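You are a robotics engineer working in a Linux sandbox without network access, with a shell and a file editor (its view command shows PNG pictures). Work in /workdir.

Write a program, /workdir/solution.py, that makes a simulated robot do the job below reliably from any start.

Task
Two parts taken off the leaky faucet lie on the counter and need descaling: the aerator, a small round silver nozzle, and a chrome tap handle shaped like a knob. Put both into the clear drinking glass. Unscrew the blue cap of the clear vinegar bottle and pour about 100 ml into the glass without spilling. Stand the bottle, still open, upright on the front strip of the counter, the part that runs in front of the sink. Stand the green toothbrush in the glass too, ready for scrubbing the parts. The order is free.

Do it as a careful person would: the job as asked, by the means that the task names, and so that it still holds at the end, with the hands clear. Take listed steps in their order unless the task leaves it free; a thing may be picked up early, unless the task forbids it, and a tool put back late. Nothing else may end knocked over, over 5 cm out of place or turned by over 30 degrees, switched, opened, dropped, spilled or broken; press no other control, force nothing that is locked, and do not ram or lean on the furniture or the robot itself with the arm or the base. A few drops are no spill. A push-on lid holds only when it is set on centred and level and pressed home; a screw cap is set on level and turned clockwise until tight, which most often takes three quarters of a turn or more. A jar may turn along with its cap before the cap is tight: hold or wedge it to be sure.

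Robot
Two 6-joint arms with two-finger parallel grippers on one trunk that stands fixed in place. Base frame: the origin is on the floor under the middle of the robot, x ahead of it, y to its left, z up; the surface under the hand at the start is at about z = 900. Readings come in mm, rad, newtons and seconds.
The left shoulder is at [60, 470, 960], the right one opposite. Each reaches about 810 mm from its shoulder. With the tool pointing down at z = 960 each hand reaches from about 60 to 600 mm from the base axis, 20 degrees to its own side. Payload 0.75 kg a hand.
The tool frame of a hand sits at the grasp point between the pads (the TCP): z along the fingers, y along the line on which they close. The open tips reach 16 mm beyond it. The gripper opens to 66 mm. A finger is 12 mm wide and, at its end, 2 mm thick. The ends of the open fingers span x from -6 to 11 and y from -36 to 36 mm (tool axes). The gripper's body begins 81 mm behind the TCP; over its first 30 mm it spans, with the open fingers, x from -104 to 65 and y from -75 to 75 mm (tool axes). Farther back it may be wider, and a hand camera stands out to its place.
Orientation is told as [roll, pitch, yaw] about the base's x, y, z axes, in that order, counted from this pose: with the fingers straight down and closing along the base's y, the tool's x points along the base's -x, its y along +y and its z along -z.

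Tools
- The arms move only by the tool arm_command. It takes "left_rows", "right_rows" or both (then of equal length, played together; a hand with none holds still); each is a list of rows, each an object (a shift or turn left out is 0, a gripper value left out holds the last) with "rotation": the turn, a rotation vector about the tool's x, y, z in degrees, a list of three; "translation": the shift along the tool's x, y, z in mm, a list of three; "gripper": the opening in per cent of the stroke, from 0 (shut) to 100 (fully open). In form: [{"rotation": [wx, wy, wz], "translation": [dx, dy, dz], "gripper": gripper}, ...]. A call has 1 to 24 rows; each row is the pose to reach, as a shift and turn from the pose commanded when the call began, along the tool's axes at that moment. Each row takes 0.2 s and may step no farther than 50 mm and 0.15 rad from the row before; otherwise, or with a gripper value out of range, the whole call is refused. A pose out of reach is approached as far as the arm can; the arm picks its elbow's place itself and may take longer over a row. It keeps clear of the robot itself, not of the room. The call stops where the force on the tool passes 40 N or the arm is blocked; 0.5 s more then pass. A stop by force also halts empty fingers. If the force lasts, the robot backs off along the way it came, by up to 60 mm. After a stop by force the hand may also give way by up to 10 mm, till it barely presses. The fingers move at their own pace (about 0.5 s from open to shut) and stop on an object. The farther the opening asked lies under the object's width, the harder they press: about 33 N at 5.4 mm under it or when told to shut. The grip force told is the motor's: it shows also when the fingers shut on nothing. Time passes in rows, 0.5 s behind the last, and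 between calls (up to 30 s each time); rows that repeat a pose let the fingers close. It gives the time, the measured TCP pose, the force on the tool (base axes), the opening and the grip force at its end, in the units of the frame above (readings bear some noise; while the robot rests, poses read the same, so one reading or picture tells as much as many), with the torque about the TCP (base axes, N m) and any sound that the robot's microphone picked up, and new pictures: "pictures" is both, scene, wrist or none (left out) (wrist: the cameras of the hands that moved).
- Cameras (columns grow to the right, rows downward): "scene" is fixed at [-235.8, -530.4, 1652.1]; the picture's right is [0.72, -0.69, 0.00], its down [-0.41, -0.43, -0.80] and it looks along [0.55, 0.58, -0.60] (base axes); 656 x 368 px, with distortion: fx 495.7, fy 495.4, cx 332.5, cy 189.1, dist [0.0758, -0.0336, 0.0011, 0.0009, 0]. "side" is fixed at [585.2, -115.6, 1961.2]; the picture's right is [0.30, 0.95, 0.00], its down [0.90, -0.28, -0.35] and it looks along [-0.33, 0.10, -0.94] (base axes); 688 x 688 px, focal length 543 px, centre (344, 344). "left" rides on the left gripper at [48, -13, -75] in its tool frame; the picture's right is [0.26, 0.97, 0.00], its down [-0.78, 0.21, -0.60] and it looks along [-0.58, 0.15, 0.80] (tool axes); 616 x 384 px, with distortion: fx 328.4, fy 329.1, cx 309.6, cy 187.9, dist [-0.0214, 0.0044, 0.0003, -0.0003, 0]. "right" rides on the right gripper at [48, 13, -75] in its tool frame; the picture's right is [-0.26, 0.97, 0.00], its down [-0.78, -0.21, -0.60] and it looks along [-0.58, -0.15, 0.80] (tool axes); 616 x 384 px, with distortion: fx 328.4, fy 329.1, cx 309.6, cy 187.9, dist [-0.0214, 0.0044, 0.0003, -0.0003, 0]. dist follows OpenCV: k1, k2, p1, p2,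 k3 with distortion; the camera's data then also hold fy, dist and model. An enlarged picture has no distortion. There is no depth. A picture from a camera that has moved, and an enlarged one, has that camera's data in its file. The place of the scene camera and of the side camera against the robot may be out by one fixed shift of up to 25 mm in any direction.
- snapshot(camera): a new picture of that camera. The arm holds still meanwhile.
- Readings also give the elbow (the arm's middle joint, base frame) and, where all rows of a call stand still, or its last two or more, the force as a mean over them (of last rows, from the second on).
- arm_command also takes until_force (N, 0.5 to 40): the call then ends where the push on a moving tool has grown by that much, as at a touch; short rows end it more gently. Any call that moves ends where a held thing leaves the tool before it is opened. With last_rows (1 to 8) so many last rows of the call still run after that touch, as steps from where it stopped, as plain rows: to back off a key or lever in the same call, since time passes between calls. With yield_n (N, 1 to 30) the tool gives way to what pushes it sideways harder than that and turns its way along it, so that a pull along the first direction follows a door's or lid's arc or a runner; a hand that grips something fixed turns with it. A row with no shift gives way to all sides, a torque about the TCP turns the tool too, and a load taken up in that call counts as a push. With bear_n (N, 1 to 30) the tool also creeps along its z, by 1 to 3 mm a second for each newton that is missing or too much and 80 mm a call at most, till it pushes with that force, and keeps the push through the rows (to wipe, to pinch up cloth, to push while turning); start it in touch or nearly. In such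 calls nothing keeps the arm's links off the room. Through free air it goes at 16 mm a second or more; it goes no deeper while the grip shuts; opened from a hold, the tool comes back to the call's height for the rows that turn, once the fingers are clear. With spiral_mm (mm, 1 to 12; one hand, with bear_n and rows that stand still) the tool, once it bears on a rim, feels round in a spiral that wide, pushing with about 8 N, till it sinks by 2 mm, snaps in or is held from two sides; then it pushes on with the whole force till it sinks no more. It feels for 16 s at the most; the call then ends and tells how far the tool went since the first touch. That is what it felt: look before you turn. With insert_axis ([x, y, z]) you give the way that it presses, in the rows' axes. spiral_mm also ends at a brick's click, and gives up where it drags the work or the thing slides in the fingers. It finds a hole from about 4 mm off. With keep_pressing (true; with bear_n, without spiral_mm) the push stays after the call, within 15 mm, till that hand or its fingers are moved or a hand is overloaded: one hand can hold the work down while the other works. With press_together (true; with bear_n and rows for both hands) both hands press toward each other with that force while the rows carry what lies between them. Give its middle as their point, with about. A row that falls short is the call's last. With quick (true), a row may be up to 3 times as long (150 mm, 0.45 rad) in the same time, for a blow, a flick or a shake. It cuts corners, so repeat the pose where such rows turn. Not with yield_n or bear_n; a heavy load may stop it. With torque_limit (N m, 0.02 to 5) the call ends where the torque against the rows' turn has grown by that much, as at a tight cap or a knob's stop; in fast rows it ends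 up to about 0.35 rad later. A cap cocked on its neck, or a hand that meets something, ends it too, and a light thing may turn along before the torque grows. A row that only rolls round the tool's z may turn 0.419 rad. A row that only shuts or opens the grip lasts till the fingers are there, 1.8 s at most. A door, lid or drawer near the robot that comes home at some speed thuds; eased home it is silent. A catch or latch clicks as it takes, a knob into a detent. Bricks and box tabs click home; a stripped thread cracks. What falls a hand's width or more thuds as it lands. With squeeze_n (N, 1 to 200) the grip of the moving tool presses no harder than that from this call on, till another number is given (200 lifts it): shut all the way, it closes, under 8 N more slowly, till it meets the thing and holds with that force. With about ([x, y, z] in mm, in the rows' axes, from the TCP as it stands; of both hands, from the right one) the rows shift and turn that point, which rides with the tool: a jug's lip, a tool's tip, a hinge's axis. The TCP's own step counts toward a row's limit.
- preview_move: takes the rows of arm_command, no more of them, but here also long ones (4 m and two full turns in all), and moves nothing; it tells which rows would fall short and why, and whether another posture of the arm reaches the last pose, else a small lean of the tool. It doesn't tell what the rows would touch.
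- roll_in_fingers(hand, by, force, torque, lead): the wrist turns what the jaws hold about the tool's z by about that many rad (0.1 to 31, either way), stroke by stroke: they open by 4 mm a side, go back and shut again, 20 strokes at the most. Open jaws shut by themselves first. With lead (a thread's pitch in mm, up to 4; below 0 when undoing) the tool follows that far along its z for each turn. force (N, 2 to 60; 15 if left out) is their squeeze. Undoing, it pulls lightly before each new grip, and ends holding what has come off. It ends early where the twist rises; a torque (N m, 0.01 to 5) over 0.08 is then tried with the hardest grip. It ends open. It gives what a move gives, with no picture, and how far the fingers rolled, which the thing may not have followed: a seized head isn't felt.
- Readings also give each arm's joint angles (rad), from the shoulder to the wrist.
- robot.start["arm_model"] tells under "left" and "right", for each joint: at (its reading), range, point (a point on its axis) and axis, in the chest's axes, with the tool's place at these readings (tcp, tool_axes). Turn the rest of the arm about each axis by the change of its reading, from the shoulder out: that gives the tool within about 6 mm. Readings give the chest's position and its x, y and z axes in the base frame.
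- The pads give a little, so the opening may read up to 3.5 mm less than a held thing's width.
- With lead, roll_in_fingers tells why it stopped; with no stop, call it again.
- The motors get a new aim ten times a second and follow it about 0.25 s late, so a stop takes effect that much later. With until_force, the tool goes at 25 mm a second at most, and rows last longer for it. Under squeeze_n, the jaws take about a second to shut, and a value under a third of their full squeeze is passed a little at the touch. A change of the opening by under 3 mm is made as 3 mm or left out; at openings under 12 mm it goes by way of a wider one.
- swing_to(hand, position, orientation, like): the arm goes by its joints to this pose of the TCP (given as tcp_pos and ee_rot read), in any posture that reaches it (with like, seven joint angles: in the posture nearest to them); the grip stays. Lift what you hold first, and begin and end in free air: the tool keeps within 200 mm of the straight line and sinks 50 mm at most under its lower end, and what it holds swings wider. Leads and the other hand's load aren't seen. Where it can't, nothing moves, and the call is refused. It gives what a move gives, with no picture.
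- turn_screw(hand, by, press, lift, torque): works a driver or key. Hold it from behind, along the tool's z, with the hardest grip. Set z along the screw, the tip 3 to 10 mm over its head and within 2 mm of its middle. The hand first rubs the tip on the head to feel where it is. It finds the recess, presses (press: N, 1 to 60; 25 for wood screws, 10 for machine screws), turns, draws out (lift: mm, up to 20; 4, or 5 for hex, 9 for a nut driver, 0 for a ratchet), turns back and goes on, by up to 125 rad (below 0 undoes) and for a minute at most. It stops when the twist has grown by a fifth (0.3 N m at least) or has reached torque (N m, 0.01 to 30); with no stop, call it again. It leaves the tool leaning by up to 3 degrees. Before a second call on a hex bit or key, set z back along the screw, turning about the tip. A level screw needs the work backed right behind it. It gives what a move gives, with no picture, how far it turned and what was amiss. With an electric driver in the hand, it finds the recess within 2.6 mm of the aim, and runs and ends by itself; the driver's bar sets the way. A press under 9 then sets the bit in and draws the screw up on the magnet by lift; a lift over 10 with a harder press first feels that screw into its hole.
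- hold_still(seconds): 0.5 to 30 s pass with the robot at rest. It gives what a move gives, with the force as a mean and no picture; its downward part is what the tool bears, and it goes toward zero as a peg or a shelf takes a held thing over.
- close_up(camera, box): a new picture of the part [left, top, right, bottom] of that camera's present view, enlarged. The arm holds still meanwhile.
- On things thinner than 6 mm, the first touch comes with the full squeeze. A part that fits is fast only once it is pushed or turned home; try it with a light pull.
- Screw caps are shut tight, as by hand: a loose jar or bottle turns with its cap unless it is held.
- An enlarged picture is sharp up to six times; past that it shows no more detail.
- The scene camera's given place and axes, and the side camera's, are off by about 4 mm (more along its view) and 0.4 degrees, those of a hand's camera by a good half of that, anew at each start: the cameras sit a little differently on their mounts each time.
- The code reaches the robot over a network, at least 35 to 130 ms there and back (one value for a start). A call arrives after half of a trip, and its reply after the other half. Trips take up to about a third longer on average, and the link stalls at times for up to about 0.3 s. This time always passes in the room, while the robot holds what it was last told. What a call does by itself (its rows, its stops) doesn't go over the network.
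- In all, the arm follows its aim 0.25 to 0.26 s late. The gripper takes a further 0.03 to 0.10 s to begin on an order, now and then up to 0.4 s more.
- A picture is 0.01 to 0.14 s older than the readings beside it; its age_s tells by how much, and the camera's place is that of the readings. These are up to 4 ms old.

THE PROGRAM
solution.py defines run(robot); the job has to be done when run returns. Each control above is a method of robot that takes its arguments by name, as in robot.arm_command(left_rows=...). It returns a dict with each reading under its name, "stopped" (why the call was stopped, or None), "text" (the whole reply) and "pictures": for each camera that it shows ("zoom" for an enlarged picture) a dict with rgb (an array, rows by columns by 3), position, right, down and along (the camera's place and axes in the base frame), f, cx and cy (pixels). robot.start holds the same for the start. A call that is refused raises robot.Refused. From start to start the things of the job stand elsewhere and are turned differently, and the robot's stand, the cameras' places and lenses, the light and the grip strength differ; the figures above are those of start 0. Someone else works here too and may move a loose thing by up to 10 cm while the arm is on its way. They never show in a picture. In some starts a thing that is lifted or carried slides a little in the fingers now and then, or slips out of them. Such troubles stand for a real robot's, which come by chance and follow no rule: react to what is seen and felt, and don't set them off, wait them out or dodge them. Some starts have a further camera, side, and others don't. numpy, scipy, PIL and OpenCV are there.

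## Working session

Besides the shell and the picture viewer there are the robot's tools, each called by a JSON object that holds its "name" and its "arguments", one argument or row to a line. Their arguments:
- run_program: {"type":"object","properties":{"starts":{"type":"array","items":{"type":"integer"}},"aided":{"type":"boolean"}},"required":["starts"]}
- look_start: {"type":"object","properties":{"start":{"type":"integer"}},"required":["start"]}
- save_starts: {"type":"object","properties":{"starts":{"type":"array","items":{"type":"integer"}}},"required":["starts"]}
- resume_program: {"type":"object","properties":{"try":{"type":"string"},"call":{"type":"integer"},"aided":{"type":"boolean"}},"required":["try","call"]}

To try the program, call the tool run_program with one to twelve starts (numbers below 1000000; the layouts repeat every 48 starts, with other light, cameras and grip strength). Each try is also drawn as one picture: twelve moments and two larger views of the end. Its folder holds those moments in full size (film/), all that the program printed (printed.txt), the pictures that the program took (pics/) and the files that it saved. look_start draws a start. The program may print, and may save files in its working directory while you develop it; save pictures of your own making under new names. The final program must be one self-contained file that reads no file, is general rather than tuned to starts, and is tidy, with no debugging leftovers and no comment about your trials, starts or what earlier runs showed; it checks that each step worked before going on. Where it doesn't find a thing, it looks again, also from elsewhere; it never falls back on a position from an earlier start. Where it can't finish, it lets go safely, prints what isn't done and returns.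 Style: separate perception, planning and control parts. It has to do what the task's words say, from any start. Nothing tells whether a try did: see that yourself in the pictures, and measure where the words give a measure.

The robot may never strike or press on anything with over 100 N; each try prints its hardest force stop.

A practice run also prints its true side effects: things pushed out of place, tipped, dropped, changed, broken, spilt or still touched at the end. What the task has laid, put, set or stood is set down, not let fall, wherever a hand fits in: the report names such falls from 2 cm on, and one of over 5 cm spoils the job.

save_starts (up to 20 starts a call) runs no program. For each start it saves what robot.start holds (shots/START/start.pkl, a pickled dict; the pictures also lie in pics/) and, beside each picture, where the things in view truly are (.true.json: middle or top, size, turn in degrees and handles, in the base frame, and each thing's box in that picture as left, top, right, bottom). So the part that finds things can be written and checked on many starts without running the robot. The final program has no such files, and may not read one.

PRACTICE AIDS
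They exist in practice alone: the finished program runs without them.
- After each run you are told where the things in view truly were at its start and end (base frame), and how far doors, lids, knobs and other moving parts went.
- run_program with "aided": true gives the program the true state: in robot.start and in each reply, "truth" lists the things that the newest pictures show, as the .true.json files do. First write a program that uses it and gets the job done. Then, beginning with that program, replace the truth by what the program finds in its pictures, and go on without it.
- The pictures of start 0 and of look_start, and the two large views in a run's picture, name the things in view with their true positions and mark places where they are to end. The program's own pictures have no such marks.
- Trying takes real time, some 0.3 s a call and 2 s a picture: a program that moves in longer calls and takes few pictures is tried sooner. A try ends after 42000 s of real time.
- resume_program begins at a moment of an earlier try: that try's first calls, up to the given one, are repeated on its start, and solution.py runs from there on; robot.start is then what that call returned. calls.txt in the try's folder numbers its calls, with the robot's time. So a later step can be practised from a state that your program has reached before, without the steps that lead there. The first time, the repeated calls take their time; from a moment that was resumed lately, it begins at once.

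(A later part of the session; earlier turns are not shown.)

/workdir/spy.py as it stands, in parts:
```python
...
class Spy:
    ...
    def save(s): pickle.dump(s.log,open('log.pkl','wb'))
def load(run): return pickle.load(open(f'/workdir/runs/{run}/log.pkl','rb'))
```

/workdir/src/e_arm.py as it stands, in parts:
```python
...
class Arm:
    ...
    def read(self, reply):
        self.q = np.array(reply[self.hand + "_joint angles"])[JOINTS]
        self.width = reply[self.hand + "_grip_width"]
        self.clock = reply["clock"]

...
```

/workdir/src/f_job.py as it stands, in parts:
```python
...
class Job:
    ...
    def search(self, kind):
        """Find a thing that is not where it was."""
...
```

```bash
cd /workdir && ./lg 040_start402 | head -150
```

```text
#0 survey
 #58 find bottle -> True P[540, 54, 900]
 #58 find glass -> True P[644, -103, 900]
 #58 find toothbrush -> True P[474, 270, 900] yaw 63
 #58 find aerator -> True P[627, -374, 900]
 #58 find knob -> True P[498, -132, 900] yaw -20
#58 uncap
 #58 leave bottle
 #58 take bottle
   #64 fit_blue -> ([0.88, -0.89, 2.11] 0.7)
  #64 refine bottle -> True P[541, 53, 900]
   #66 fit_blue -> ([-0.54, 0.09, 2.31] 0.744)
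  #66 refine bottle -> True P[540, 53, 900]
 #74 put L P[471, -11, 1020]
   #97 fit_blue -> ([-1.49, -1.49, 1.78] 0.7)
  #97 refine bottle -> True P[461, -1, 900]
 #97 take bottle
   #104 fit_blue -> ([0.35, 2.71, 2.94] 0.7)
  #104 refine bottle -> True P[461, 2, 900]
   #109 fit_blue -> ([-0.31, -0.24, 3.11] 0.7)
  #109 refine bottle -> True P[461, 2, 900]
 #129 fit_blue -> ([-0.74, -2.5, 7.71] 1)
 #134 fit_blue -> ([0.03, -0.46, 1.93] 1)
 #145 comes_off R L -> True
#146 leave cap
 #146 put L P[502, 422, 918]
#166 pour
   #178 refine glass -> True P[643, -102, 900]
  #178 watch R 105 -> True
  #181 fit_blue -> ([-5.75, -11.45, -8.19] 0.689)
    63.0:82/5
  #183 bout 100
    79.2:23/6 80.0:27/5 80.8:5/11 81.6:16/31 82.2:31/40 82.8:32/87 83.3:42/68 83.9:57/71 84.4:72/64 85.0:79/61 85.5:102/60 76.5:111/94
  PRINT The glass holds about 111 ml.
#232 leave bottle
 #234 put R P[544, -290, 1011]
   #253 fit_blue -> ([-1.53, 2.79, 1.17] 0.6)
  #253 refine bottle -> True P[526, -296, 900]
#253 drop aerator
  #253 take aerator
   #261 refine aerator -> True P[627, -374, 900]
   #266 refine aerator -> True P[627, -374, 900]
   #292 refine glass -> True P[643, -102, 900]
  #292 watch R 105 -> True
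 #303 area_in P[643, -102, 900] 50 -> 1.04e+03
#303 drop knob
  #303 take knob
   #313 refine knob -> True P[497, -131, 900] yaw -20
   #318 refine knob -> True P[498, -131, 900] yaw -20
   !! swing Setback the right arm stopped: stopped (right hand): the held thing left the tool; the commanded pose is now the measu
  !! watch Setback the right arm stopped: stopped (right hand): the held thing left the tool; the commanded pose is now the measur
 !! bring Setback the right arm stopped: stopped (right hand): the held thing left the tool; the commanded pose is now the measure
!! drop Setback the right arm stopped: stopped (right hand): the held thing left the tool; the commanded pose is now the measured 
PRINT Setback: the right arm stopped: stopped (right hand): the held thing left the tool; the commanded pose is now the measured o
#328 recover
#339 drop knob
  #339 take knob
   #339 search knob
    #393 find knob -> False None
    #441 find knob -> False None
    #489 find knob -> False None
   !! search DeadEnd the knob is nowhere to be seen
  !! take DeadEnd the knob is nowhere to be seen
 !! bring DeadEnd the knob is nowhere to be seen
!! drop DeadEnd the knob is nowhere to be seen
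PRINT Setback: the knob is nowhere to be seen.
#489 recover
#491 clear_hands
#491 stand_brush
 #491 offer_brush
   #491 take toothbrush
    #498 refine toothbrush -> True P[475, 271, 900] yaw 63
    #500 refine toothbrush -> True P[475, 271, 900] yaw 63
   #513 hand_over L P[453, -25, 1043]
    #531 fit_brush P[453, -24, 1043] P[3, 0, 18] -> (P[0, -2, 13] 0.837)
    #560 refine glass -> True P[643, -101, 900]
   #560 watch R 135 -> True
  #564 fit_brush P[629, -107, 1187] P[75, 0, 4] -> (P[75, 0, 4] 0.949)
 #591 probe R P[652, -97, 1048] -> 12.2
 #599 area_in P[643, -101, 900] 110 -> 692
#599 withdraw
PRINT Not done: putting the tap handle into the glass.
```

View /workdir/runs/040_start402/film.png

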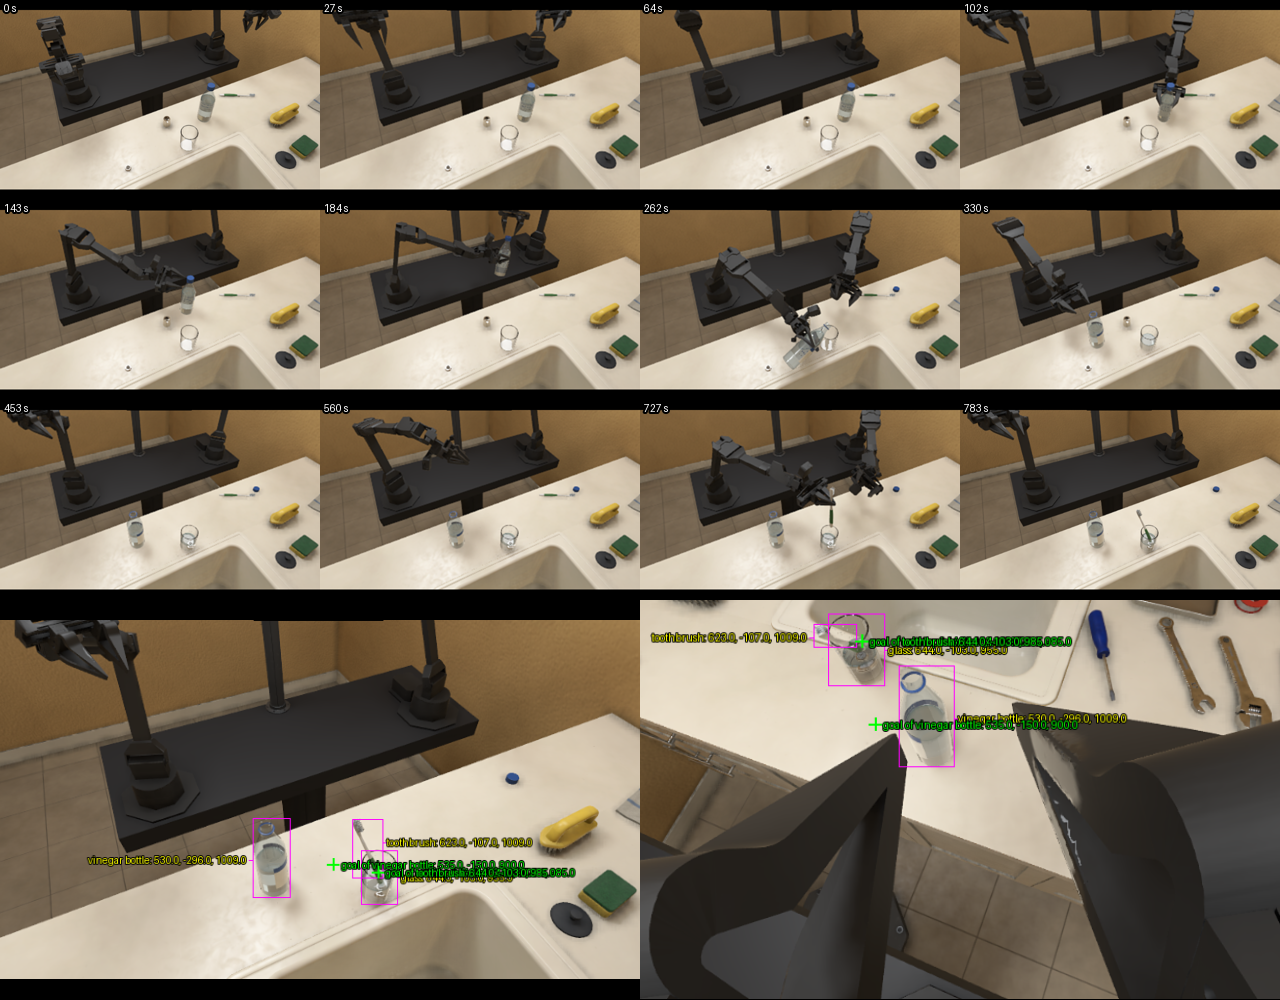

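```bash
cd /workdir && export OMP_NUM_THREADS=1 OPENBLAS_NUM_THREADS=1 && sed -n 58,100p runs/040_start402/calls.txt | tr '\n' ';' ; echo; python - <<'E'
from spy import *
L=load('040_start402')
for i in list(range(66,98))+list(range(318,332)):
    e=L[i]; r=e['reply']; h='left' if i<200 else 'right'
    if isinstance(r,str): print(i,r); continue
    rows=e['args'].get(h+'_rows')
    print(i,e['name'],len(rows) if rows else '',np.array(r[h+'_tcp_pos']),np.array(r[h+'_wrist_force']),r[h+'_grip_width'],r[h+'_gripper_force'],r['clock'],r['stopped'] or '', [k for k in r if 'sound' in k or 'heard' in k])
print(L[328]['reply']['text'][:900])
from PIL import Image
a=Image.open('runs/039_start402/film/04_118s.png'); b=Image.open('runs/040_start402/film/03_102s.png'); c=Image.open('runs/039_start402/film/07_258s.png')
out=Image.new('RGB',(1500,800))
for i,im in enumerate((a,c,b)): out.paste(im.crop((380,110,505,270)).resize((500,640),Image.LANCZOS),(500*i,0))
out.save('v/a.png')
E
```

```text
58 68.3 s snapshot;59 84.7 s arm_command;60 88.0 s swing_to;61 89.4 s hold_still;62 90.4 s arm_command;63 91.4 s arm_command;64 91.5 s close_up;65 92.9 s arm_command;66 93.1 s close_up;67 94.7 s arm_command;68 95.7 s arm_command;69 96.7 s arm_command;70 97.7 s arm_command;71 100.7 s arm_command;72 102.4 s arm_command;73 103.2 s arm_command;74 104.6 s arm_command;75 106.9 s arm_command;76 107.9 s arm_command;77 108.9 s arm_command;78 109.9 s arm_command;79 110.9 s arm_command;80 111.7 s arm_command;81 112.5 s arm_command;82 113.3 s arm_command;83 114.1 s arm_command;84 114.9 s arm_command;85 115.7 s arm_command;86 116.5 s arm_command;87 117.4 s arm_command;88 118.4 s arm_command;89 119.6 s arm_command;90 120.7 s hold_still;91 123.1 s arm_command;92 125.3 s arm_command;93 126.9 s arm_command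;94 127.9 s arm_command;95 128.9 s arm_command;96 129.9 s arm_command;97 130.0 s close_up;98 133.5 s swing_to;99 134.9 s hold_still;100 135.9 s arm_command;Traceback (most recent call last):
  File "<stdin>", line 7, in <module>
KeyError: 'left_tcp_pos'
```

View /workdir/v/a.png

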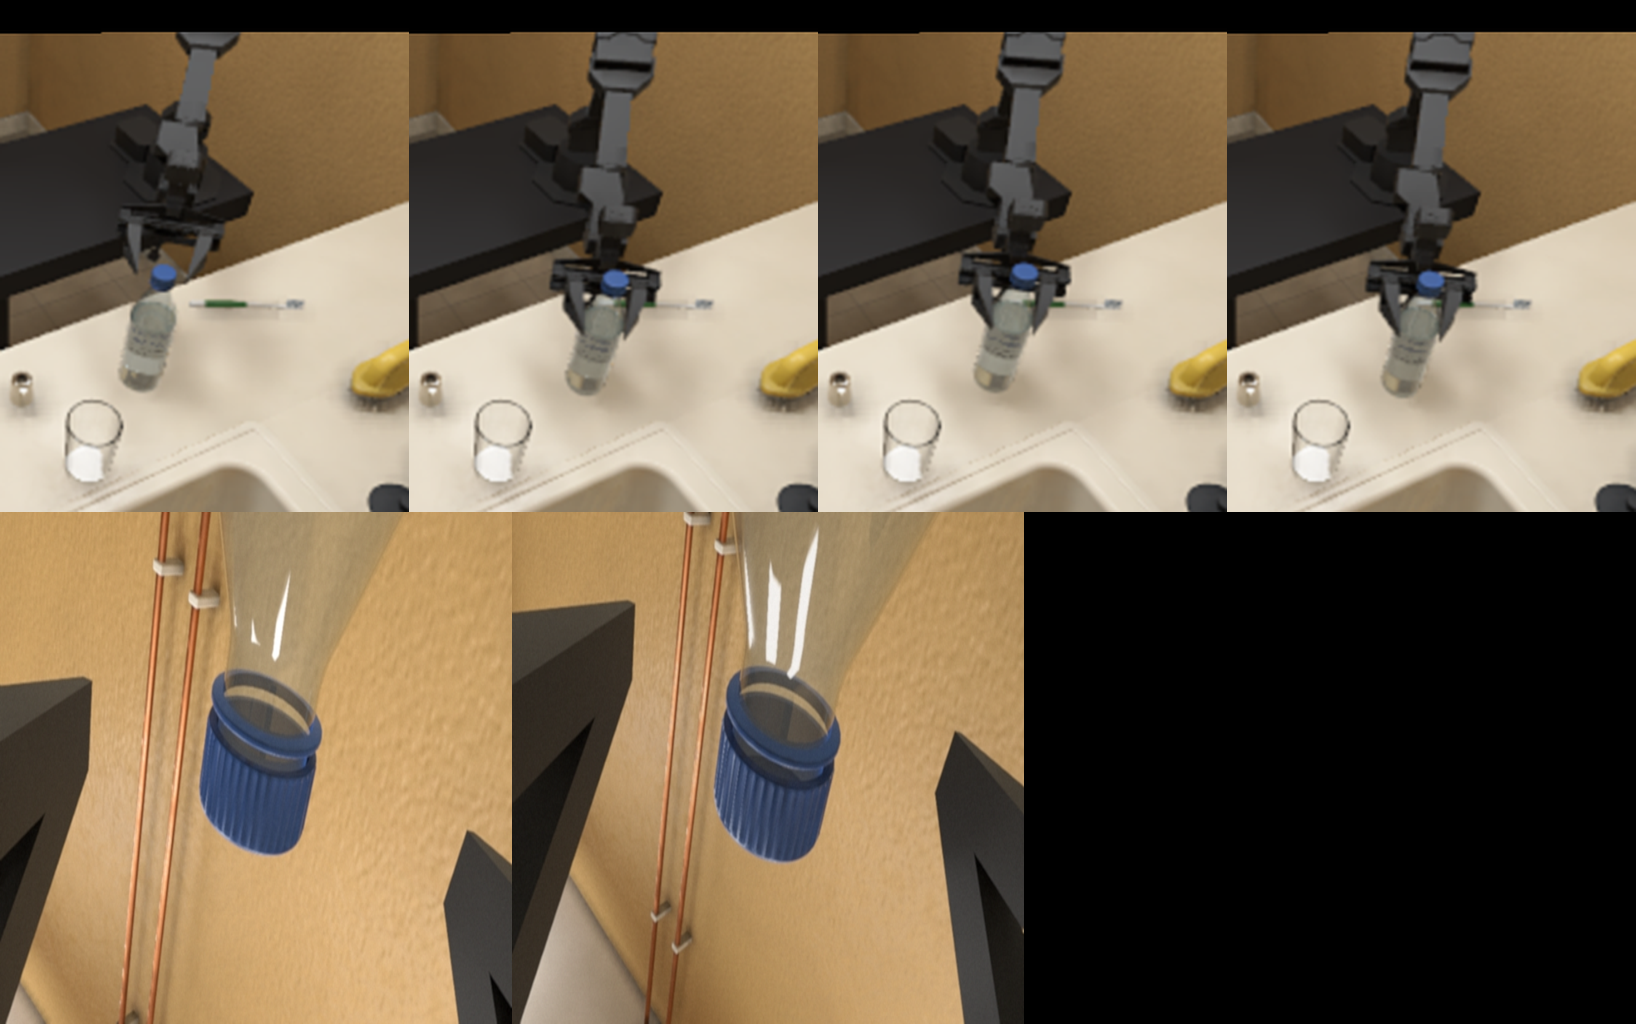

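```bash
cd /workdir && export OMP_NUM_THREADS=1 OPENBLAS_NUM_THREADS=1 && cat > rd.py <<'E'
"""rd.py RUN hand from to : readings"""
import sys; from spy import *
run=sorted(glob.glob('/workdir/runs/'+sys.argv[1]+'*'))[0].split('/')[-1]; L=load(run); h=sys.argv[2]
for i in range(int(sys.argv[3]),int(sys.argv[4])):
    e=L[i]; r=e['reply']
    if isinstance(r,str): print(i,r[:100]); continue
    if h+'_tcp_pos' not in r: print(i,e['name']); continue
    rows=e['args'].get(h+'_rows')
    print(i,e['name'][:5],len(rows) if rows else '',np.array(r[h+'_tcp_pos']),np.array(r[h+'_wrist_force']),r[h+'_grip_width'],r[h+'_gripper_force'],r['clock'],(r['stopped'] or '')[:60], [r[k] for k in r if 'sound' in k or 'heard' in k] or '')
E
python rd.py 040_start402 left 67 92; python rd.py 040_start402 right 318 331; python - <<'E'
from PIL import Image
a=Image.open('runs/039_start402/film/04_118s.png'); b=Image.open('runs/040_start402/film/03_102s.png'); c=Image.open('runs/039_start402/film/07_258s.png')
out=Image.new('RGB',(1500,640))
for i,im in enumerate((a,c,b)): out.paste(im.crop((380,110,505,270)).resize((500,640),Image.LANCZOS),(500*i,0))
out.save('v/b.png')
E
```

```text
67 arm_c 5 [ 549.3   37.4 1082.5] [-13.1  13.1  -1.6] 66.0 0.1 94.7  
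68 arm_c 2 [ 550.7   37.8 1081.6] [-12.8  11.7  -1.8] 66.0 0.1 95.7  
69 arm_c 2 [ 550.8   38.3 1082. ] [ 14.7 -14.8  -1.6] 66.0 0.1 96.7  
70 arm_c 2 [ 550.8   38.4 1084.1] [10.  -9.2 -2.9] 66.0 0.0 97.7  
71 arm_c 12 [ 548.3   35.7 1013.7] [ 2.9 -3.5  5.6] 66.0 0.1 100.7  
72 arm_c 2 [ 548.8   36.2 1014.1] [ 3.9 -0.9  4.9] 53.0 31.2 102.4  
73 arm_c 1 [ 549.5   37.3 1013.8] [ 12.2 -13.3 -11. ] 53.0 31.0 103.2  
74 arm_c 4 [ 551.3   39.2 1045. ] [  0.3   1.5 -15. ] 53.0 31.4 104.6  
75 arm_c 5 [ 468.6  -16.5 1046.2] [ 14.5 -15.6 -10.2] 53.0 31.2 106.9  
76 arm_c 2 [ 468.2  -16.7 1029.1] [ 2.6 -2.4  2.3] 53.0 31.3 107.9  
77 arm_c 2 [ 469.3  -15.8 1030.1] [  8.4  -8.6 -10.8] 53.0 31.6 108.9  
78 arm_c 2 [ 469.   -17.1 1033.5] [ -0.2  -0.6 -15.5] 53.0 31.7 109.9  
79 arm_c 2 [ 468.6  -16.6 1036. ] [ 15.1 -16.2  -9.4] 53.0 30.8 110.9  
80 arm_c 1 [ 467.5  -15.4 1025.1] [ 2.3 -3.3  2.6] 53.0 31.2 111.7  
81 arm_c 1 [ 468.1  -16.1 1025.2] [-9.  13.3 -4.5] 53.0 31.1 112.5  
82 arm_c 1 [ 468.5  -16.7 1022.5] [-5.5  7.5 -0.1] 53.0 31.5 113.3  
83 arm_c 1 [ 467.9  -15.7 1017.9] [ 2.5 -1.7  1.5] 53.0 31.9 114.1  
84 arm_c 1 [ 468.5  -16.1 1014. ] [-8.8 11.7  0.9] 53.0 31.5 114.9  
85 arm_c 1 [ 468.6  -16.3 1014. ] [-6.1 10.8  1.4] 53.0 31.1 115.7  
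86 arm_c 1 [ 469.   -16.4 1014. ] [ 4.2 -3.1  5.4] 53.0 30.7 116.5  
87 arm_c 1 [ 468.8  -16.  1014.2] [ 4.3 -2.2  6.1] 53.0 31.3 117.4  
88 arm_c 2 [ 468.8  -16.1 1014.1] [-0.9  2.5 -2.4] 53.0 31.3 118.4  
89 arm_c 2 [ 468.8  -16.1 1014.3] [-1.2  1.1 -1.7] 66.0 0.0 119.6  
90 hold_  [ 468.9  -16.2 1014.5] [-0.6  1.3 -1.8] 66.0 0.0 120.7  
91 arm_c 9 [ 470.9  -14.5 1085.3] [-1.9  0.5 -9.4] 66.0 0.0 123.1  
318 close_up
319 arm_c 6 [ 467.  -121.6  960.2] [1.6 1.1 4.5] 56.4 0.1 413.7  
320 arm_c 2 [ 467.  -123.4  959. ] [ 9.  17.1 -3.1] 56.4 0.1 414.7  
321 arm_c 2 [ 467.7 -121.5  960.7] [-0.8  0.8 -7. ] 56.4 0.0 415.7  
322 arm_c 2 [ 468.6 -122.   961.3] [ -7.9 -11.8   1.3] 56.4 0.0 416.7  
323 arm_c 6 [ 492.2 -131.5  945.3] [ -8.6 -10.2   1.8] 56.4 0.0 418.5  
324 arm_c 2 [ 493.4 -131.   944.9] [-6.6 -6.1  2.6] 34.0 32.6 420.2  
325 arm_c 1 [ 491.9 -133.1  946. ] [11.5 15.1 -5.3] 34.0 32.3 421.0  
326 arm_c 6 [ 491.4 -132.9  989.4] [ 1.6 -0.1 -8. ] 33.8 32.5 422.8  
327 arm_c  [ 491.5 -133.   989.8] [ 1.1  1.  -8.7] 33.8 31.7 423.9  
328 swing  [ 494.5 -133.4 1061.5] [-2.6 -3.1 -1.4] 0.0 25.3 426.4 stopped (right hand): the held thing left the tool; the comm ['thud']
329 hold_  [ 494.6 -133.3 1061.7] [-2.5 -3.2 -1.3] 0.0 25.6 428.0  ['thud, thud']
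330 hold_  [ 494.8 -133.3 1062. ] [-0.1 -1.9  0.4] 0.0 25.0 429.6  
```

View /workdir/v/b.png

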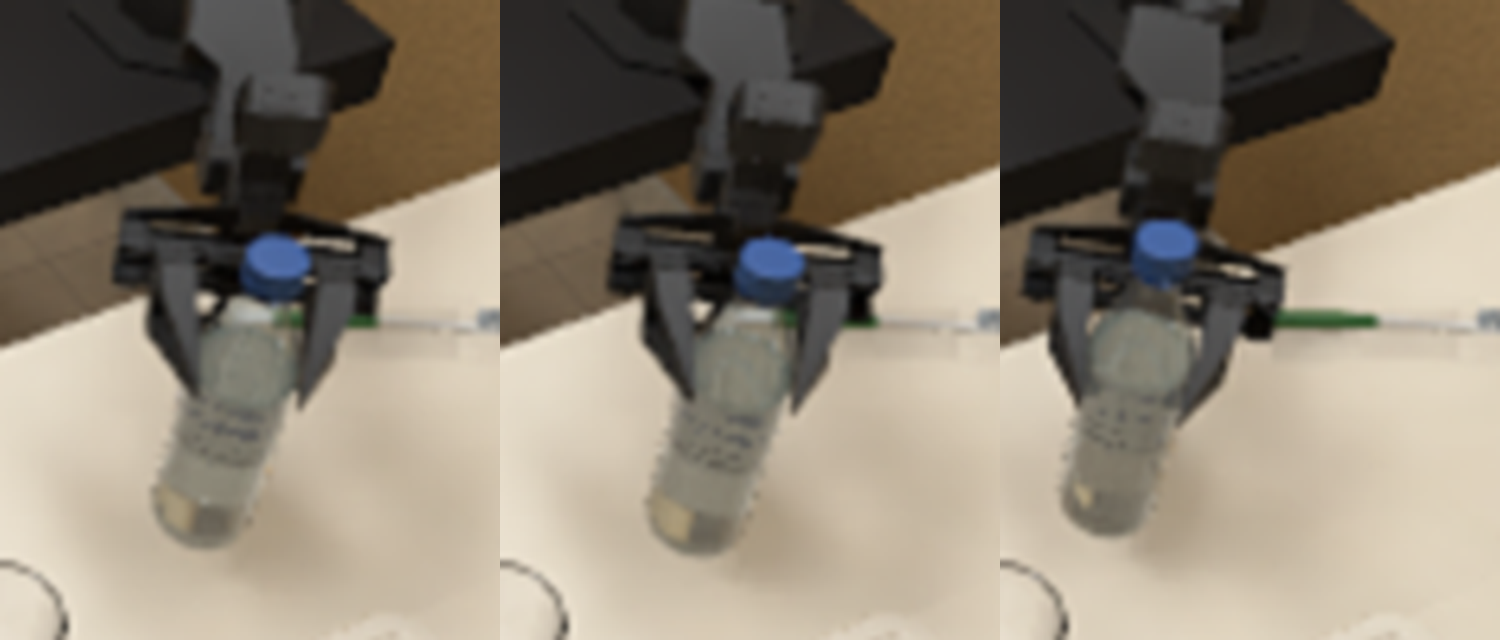

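```bash
cd /workdir && export OMP_NUM_THREADS=1 OPENBLAS_NUM_THREADS=1 && python - <<'E'
import glob,re,os,pickle,numpy as np
np.set_printoptions(precision=0,suppress=True,linewidth=170)
for d in sorted(glob.glob('runs/03[0-8]_*')+glob.glob('runs/040_*')):
    f=d+'/log.txt'
    if not os.path.exists(f): continue
    t=open(f).read().split('\n')
    o=[]
    for i,l in enumerate(t):
        m=re.search(r'fit_blue.*-> \(\[(.*)\] (\S+)\)',l)
        if m and 'refine' not in t[i+1]: o.append('B'+str(np.array([float(x) for x in m[1].split(',')])))
        m=re.search(r'put (\w) P\[(.*?)\]',l)
        if m: last=np.array([float(x) for x in m[2].split(',')]); pi=i
        m=re.search(r'refine bottle -> True P\[(.*?)\]',l)
        if m and 'pi' in dir() and pi and i-pi<40: o.append('put'+str(np.array([float(x) for x in m[1].split(',')])[:2]-last[:2])+'z%.0f'%last[2]); pi=0
        if 'left the tool' in l and 'PRINT' in l: o.append('SLIP')
        if 'under the' in l and 'PRINT' in l: o.append('UNDER')
    pi=0
    print(d[5:],' '.join(o))
E
```

```text
031_start18 put[-10.  11.]z1020 B[  7. -16. -12.] B[-1.  3.  7.] B[ 4. 11. -2.] put[-20.  -6.]z1021
031_start40 put[-1.  1.]z1093 B[4. 2. 5.] B[-0.  0.  1.] B[ 2.  1. -7.] put[-17.  11.]z1021
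031_start41 put[ 4. -2.]z1093 B[ 3. -8. -9.] B[-5.  8. 12.] B[ -9. -10.  -4.] put[-21.  -4.]z1025
031_start9 B[0. 1. 5.] B[-1.  0.  3.] B[ 8.  5. -5.] put[-17.  13.]z1023
032_start10 B[ 2. -1.  4.] B[-0.  0.  2.] B[ 4.  2. -6.] put[-18.  11.]z1020
032_start12 B[ 3. -3.  1.] B[-0.  0.  0.] B[-14. -22.  -8.] put[-2. -9.]z1032 SLIP
032_start13 B[3. 7. 1.] B[-0.  0.  1.] B[13. -1. -7.] put[-18.  12.]z1026
032_start15 put[-7. 12.]z1020 B[1. 0. 5.] B[-0. -0.  1.] B[ 2. -3. -4.] put[-12. -16.]z1020
032_start6 B[2. 1. 3.] B[-1. -0.  3.] B[ 6.  4. -6.] put[-15.  11.]z1023
032_start62 B[-0. -5.  2.] B[ 0. -1. -0.] B[ 6. -1. -3.] put[-13. -14.]z1024
032_start66 put[-10.  10.]z1020 B[  4. -16. -15.] B[0. 1. 4.] B[11.  7.  3.] put[-23.  -7.]z1028
032_start67 put[-10.   9.]z1020 B[  9. -14. -10.] B[-10.  13.  19.] B[-132. -436. -146.]
032_start71 B[-3.  0.  2.] B[-1.  0.  1.] B[-0.  0.  0.] put[-20.  10.]z1017
032_start8 B[-5.  6.  2.] B[-0.  1.  2.] B[ 4.  2. -0.] put[-18.  12.]z1020 SLIP
033_start13 B[2. 7. 4.] B[-1.  0.  1.] B[ 7. -1. -5.] put[-14.   9.]z1021
033_start16 B[-0. -1.  6.] B[-0.  0.  1.] B[ 1.  1. -2.] put[-17.  14.]z1015
033_start17 B[-7.  6.  1.] B[-0.  0.  1.] B[-6.  3.  5.] put[-27.  27.]z1014
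033_start20 B[ 3. -3. -0.] B[ 0.  0. -0.] B[-3. -1. -3.] put[-17. -13.]z1022
033_start21 B[-4.  3.  4.] B[-1.  0.  3.] B[0. 4. 1.] put[-21.  13.]z1015 SLIP SLIP
033_start22 B[1. 3. 4.] B[-0. -0.  1.] B[ 2. -1. -4.] put[-9. 17.]z1018
033_start24 B[2. 4. 1.] B[-0. -0.  0.] B[-2.  0. -2.] put[-9. 21.]z1020
033_start25 B[-1. -1.  3.] B[-0.  0.  2.] B[ 2. -0. -3.] put[-14.  11.]z1017
033_start66 put[-10.  11.]z1020 B[-2. -3.  2.] B[ 0. -1.  1.] B[ 1. -4.  0.] put[-21.  -6.]z1020
033_start67 put[-9.  9.]z1020 B[ 0. -4.  4.] B[-0. -1.  1.] B[ -7. -10.  -7.] put[-24. -31.]z1014
035_start26 B[1. 2. 5.] B[-0.  0.  1.] B[ 2.  2. -5.] put[-17.  10.]z1015
035_start28 B[-1.  9.  4.] B[0. 1. 1.] B[-6. 12. -3.] put[-13.  13.]z1018 SLIP
035_start29 B[2. 1. 1.] B[-0.  0.  1.] B[-3. -7. -0.] put[-16.  12.]z1019
035_start30 B[-1.  2.  1.] B[-0.  0.  1.] B[0. 3. 1.] put[-15.  11.]z1019
035_start31 B[ 3.  0. -3.] B[-0.  0.  1.] B[-2. -6. -1.] put[-15.  13.]z1022
035_start33 B[-0. -1.  1.] B[-0.  0.  1.] B[-2. -3.  0.] put[-15.  13.]z1017
035_start34 B[-1.  1.  2.] B[-0.  0.  1.] B[-0. -1.  1.] put[-16.  12.]z1017
035_start36 B[-1. -1.  8.] B[ 0. -1. -1.] B[ 3.  3. -3.] put[-15. -20.]z1013
036_start26 B[1. 2. 5.] B[-0.  0.  1.] B[ 2.  2. -5.] put[-17.  10.]z1015 SLIP
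037_start37 B[1. 4. 5.] B[0. 0. 1.] B[ 1.  3. -5.] put[-20.  10.]z1015
037_start38 B[5. 0. 2.] B[0. 1. 2.] B[ 3. -2. -8.] put[-16.  13.]z1017
037_start39 put[-7. 10.]z1020 B[ 0. -2.  5.] B[-0. -0.  1.] B[ 5. -2. -4.] put[-17. -14.]z1015
037_start42 B[ 1. -3.  1.] B[ 0. -1.  1.] SLIP B[1. 7. 7.] B[-0. -1.  2.] SLIP B[ -8. -13.   2.] B[ 3. -7. -5.] SLIP B[-9. -9.  9.] B[-4.  6.  7.] B[-1.  0. -6.] B[ 2. -3. -7.] B[14.  2.  8.] B[ 3. -2. -3.]
037_start43 B[-2. 17.  3.] B[-0. -0.  1.] B[-0.  1. -3.] put[-15.  10.]z1020
038_start115 put[-9.  9.]z1020 B[-1. -3.  2.] B[ 0. -1.  0.] B[ -0. -10.  -6.] put[-12. -12.]z1018 SLIP
038_start42 B[ 0. -4.  1.] B[-0. -0.  0.] B[-1.  6.  0.] put[-17.  -5.]z1019
038_start44 B[0. 2. 3.] B[0. 0. 1.] B[ 2. -3. -3.] put[-15.  14.]z1016
038_start45 B[4. 2. 1.] B[0. 1. 1.] B[-4. -0. -3.] put[-13.  13.]z1019
038_start47 B[-0. -3.  1.] B[ 0. -0.  0.] B[ 2.  2. -0.] put[-12. -16.]z1020
038_start61 B[2. 4. 3.] B[-0.  0.  2.] B[ 6. -0. -4.] put[-16.  11.]z1016
040_start402 put[-10.  10.]z1020 B[-1. -2.  8.] B[ 0. -0.  2.] B[ -6. -11.  -8.] put[-18.  -6.]z1011 SLIP
```

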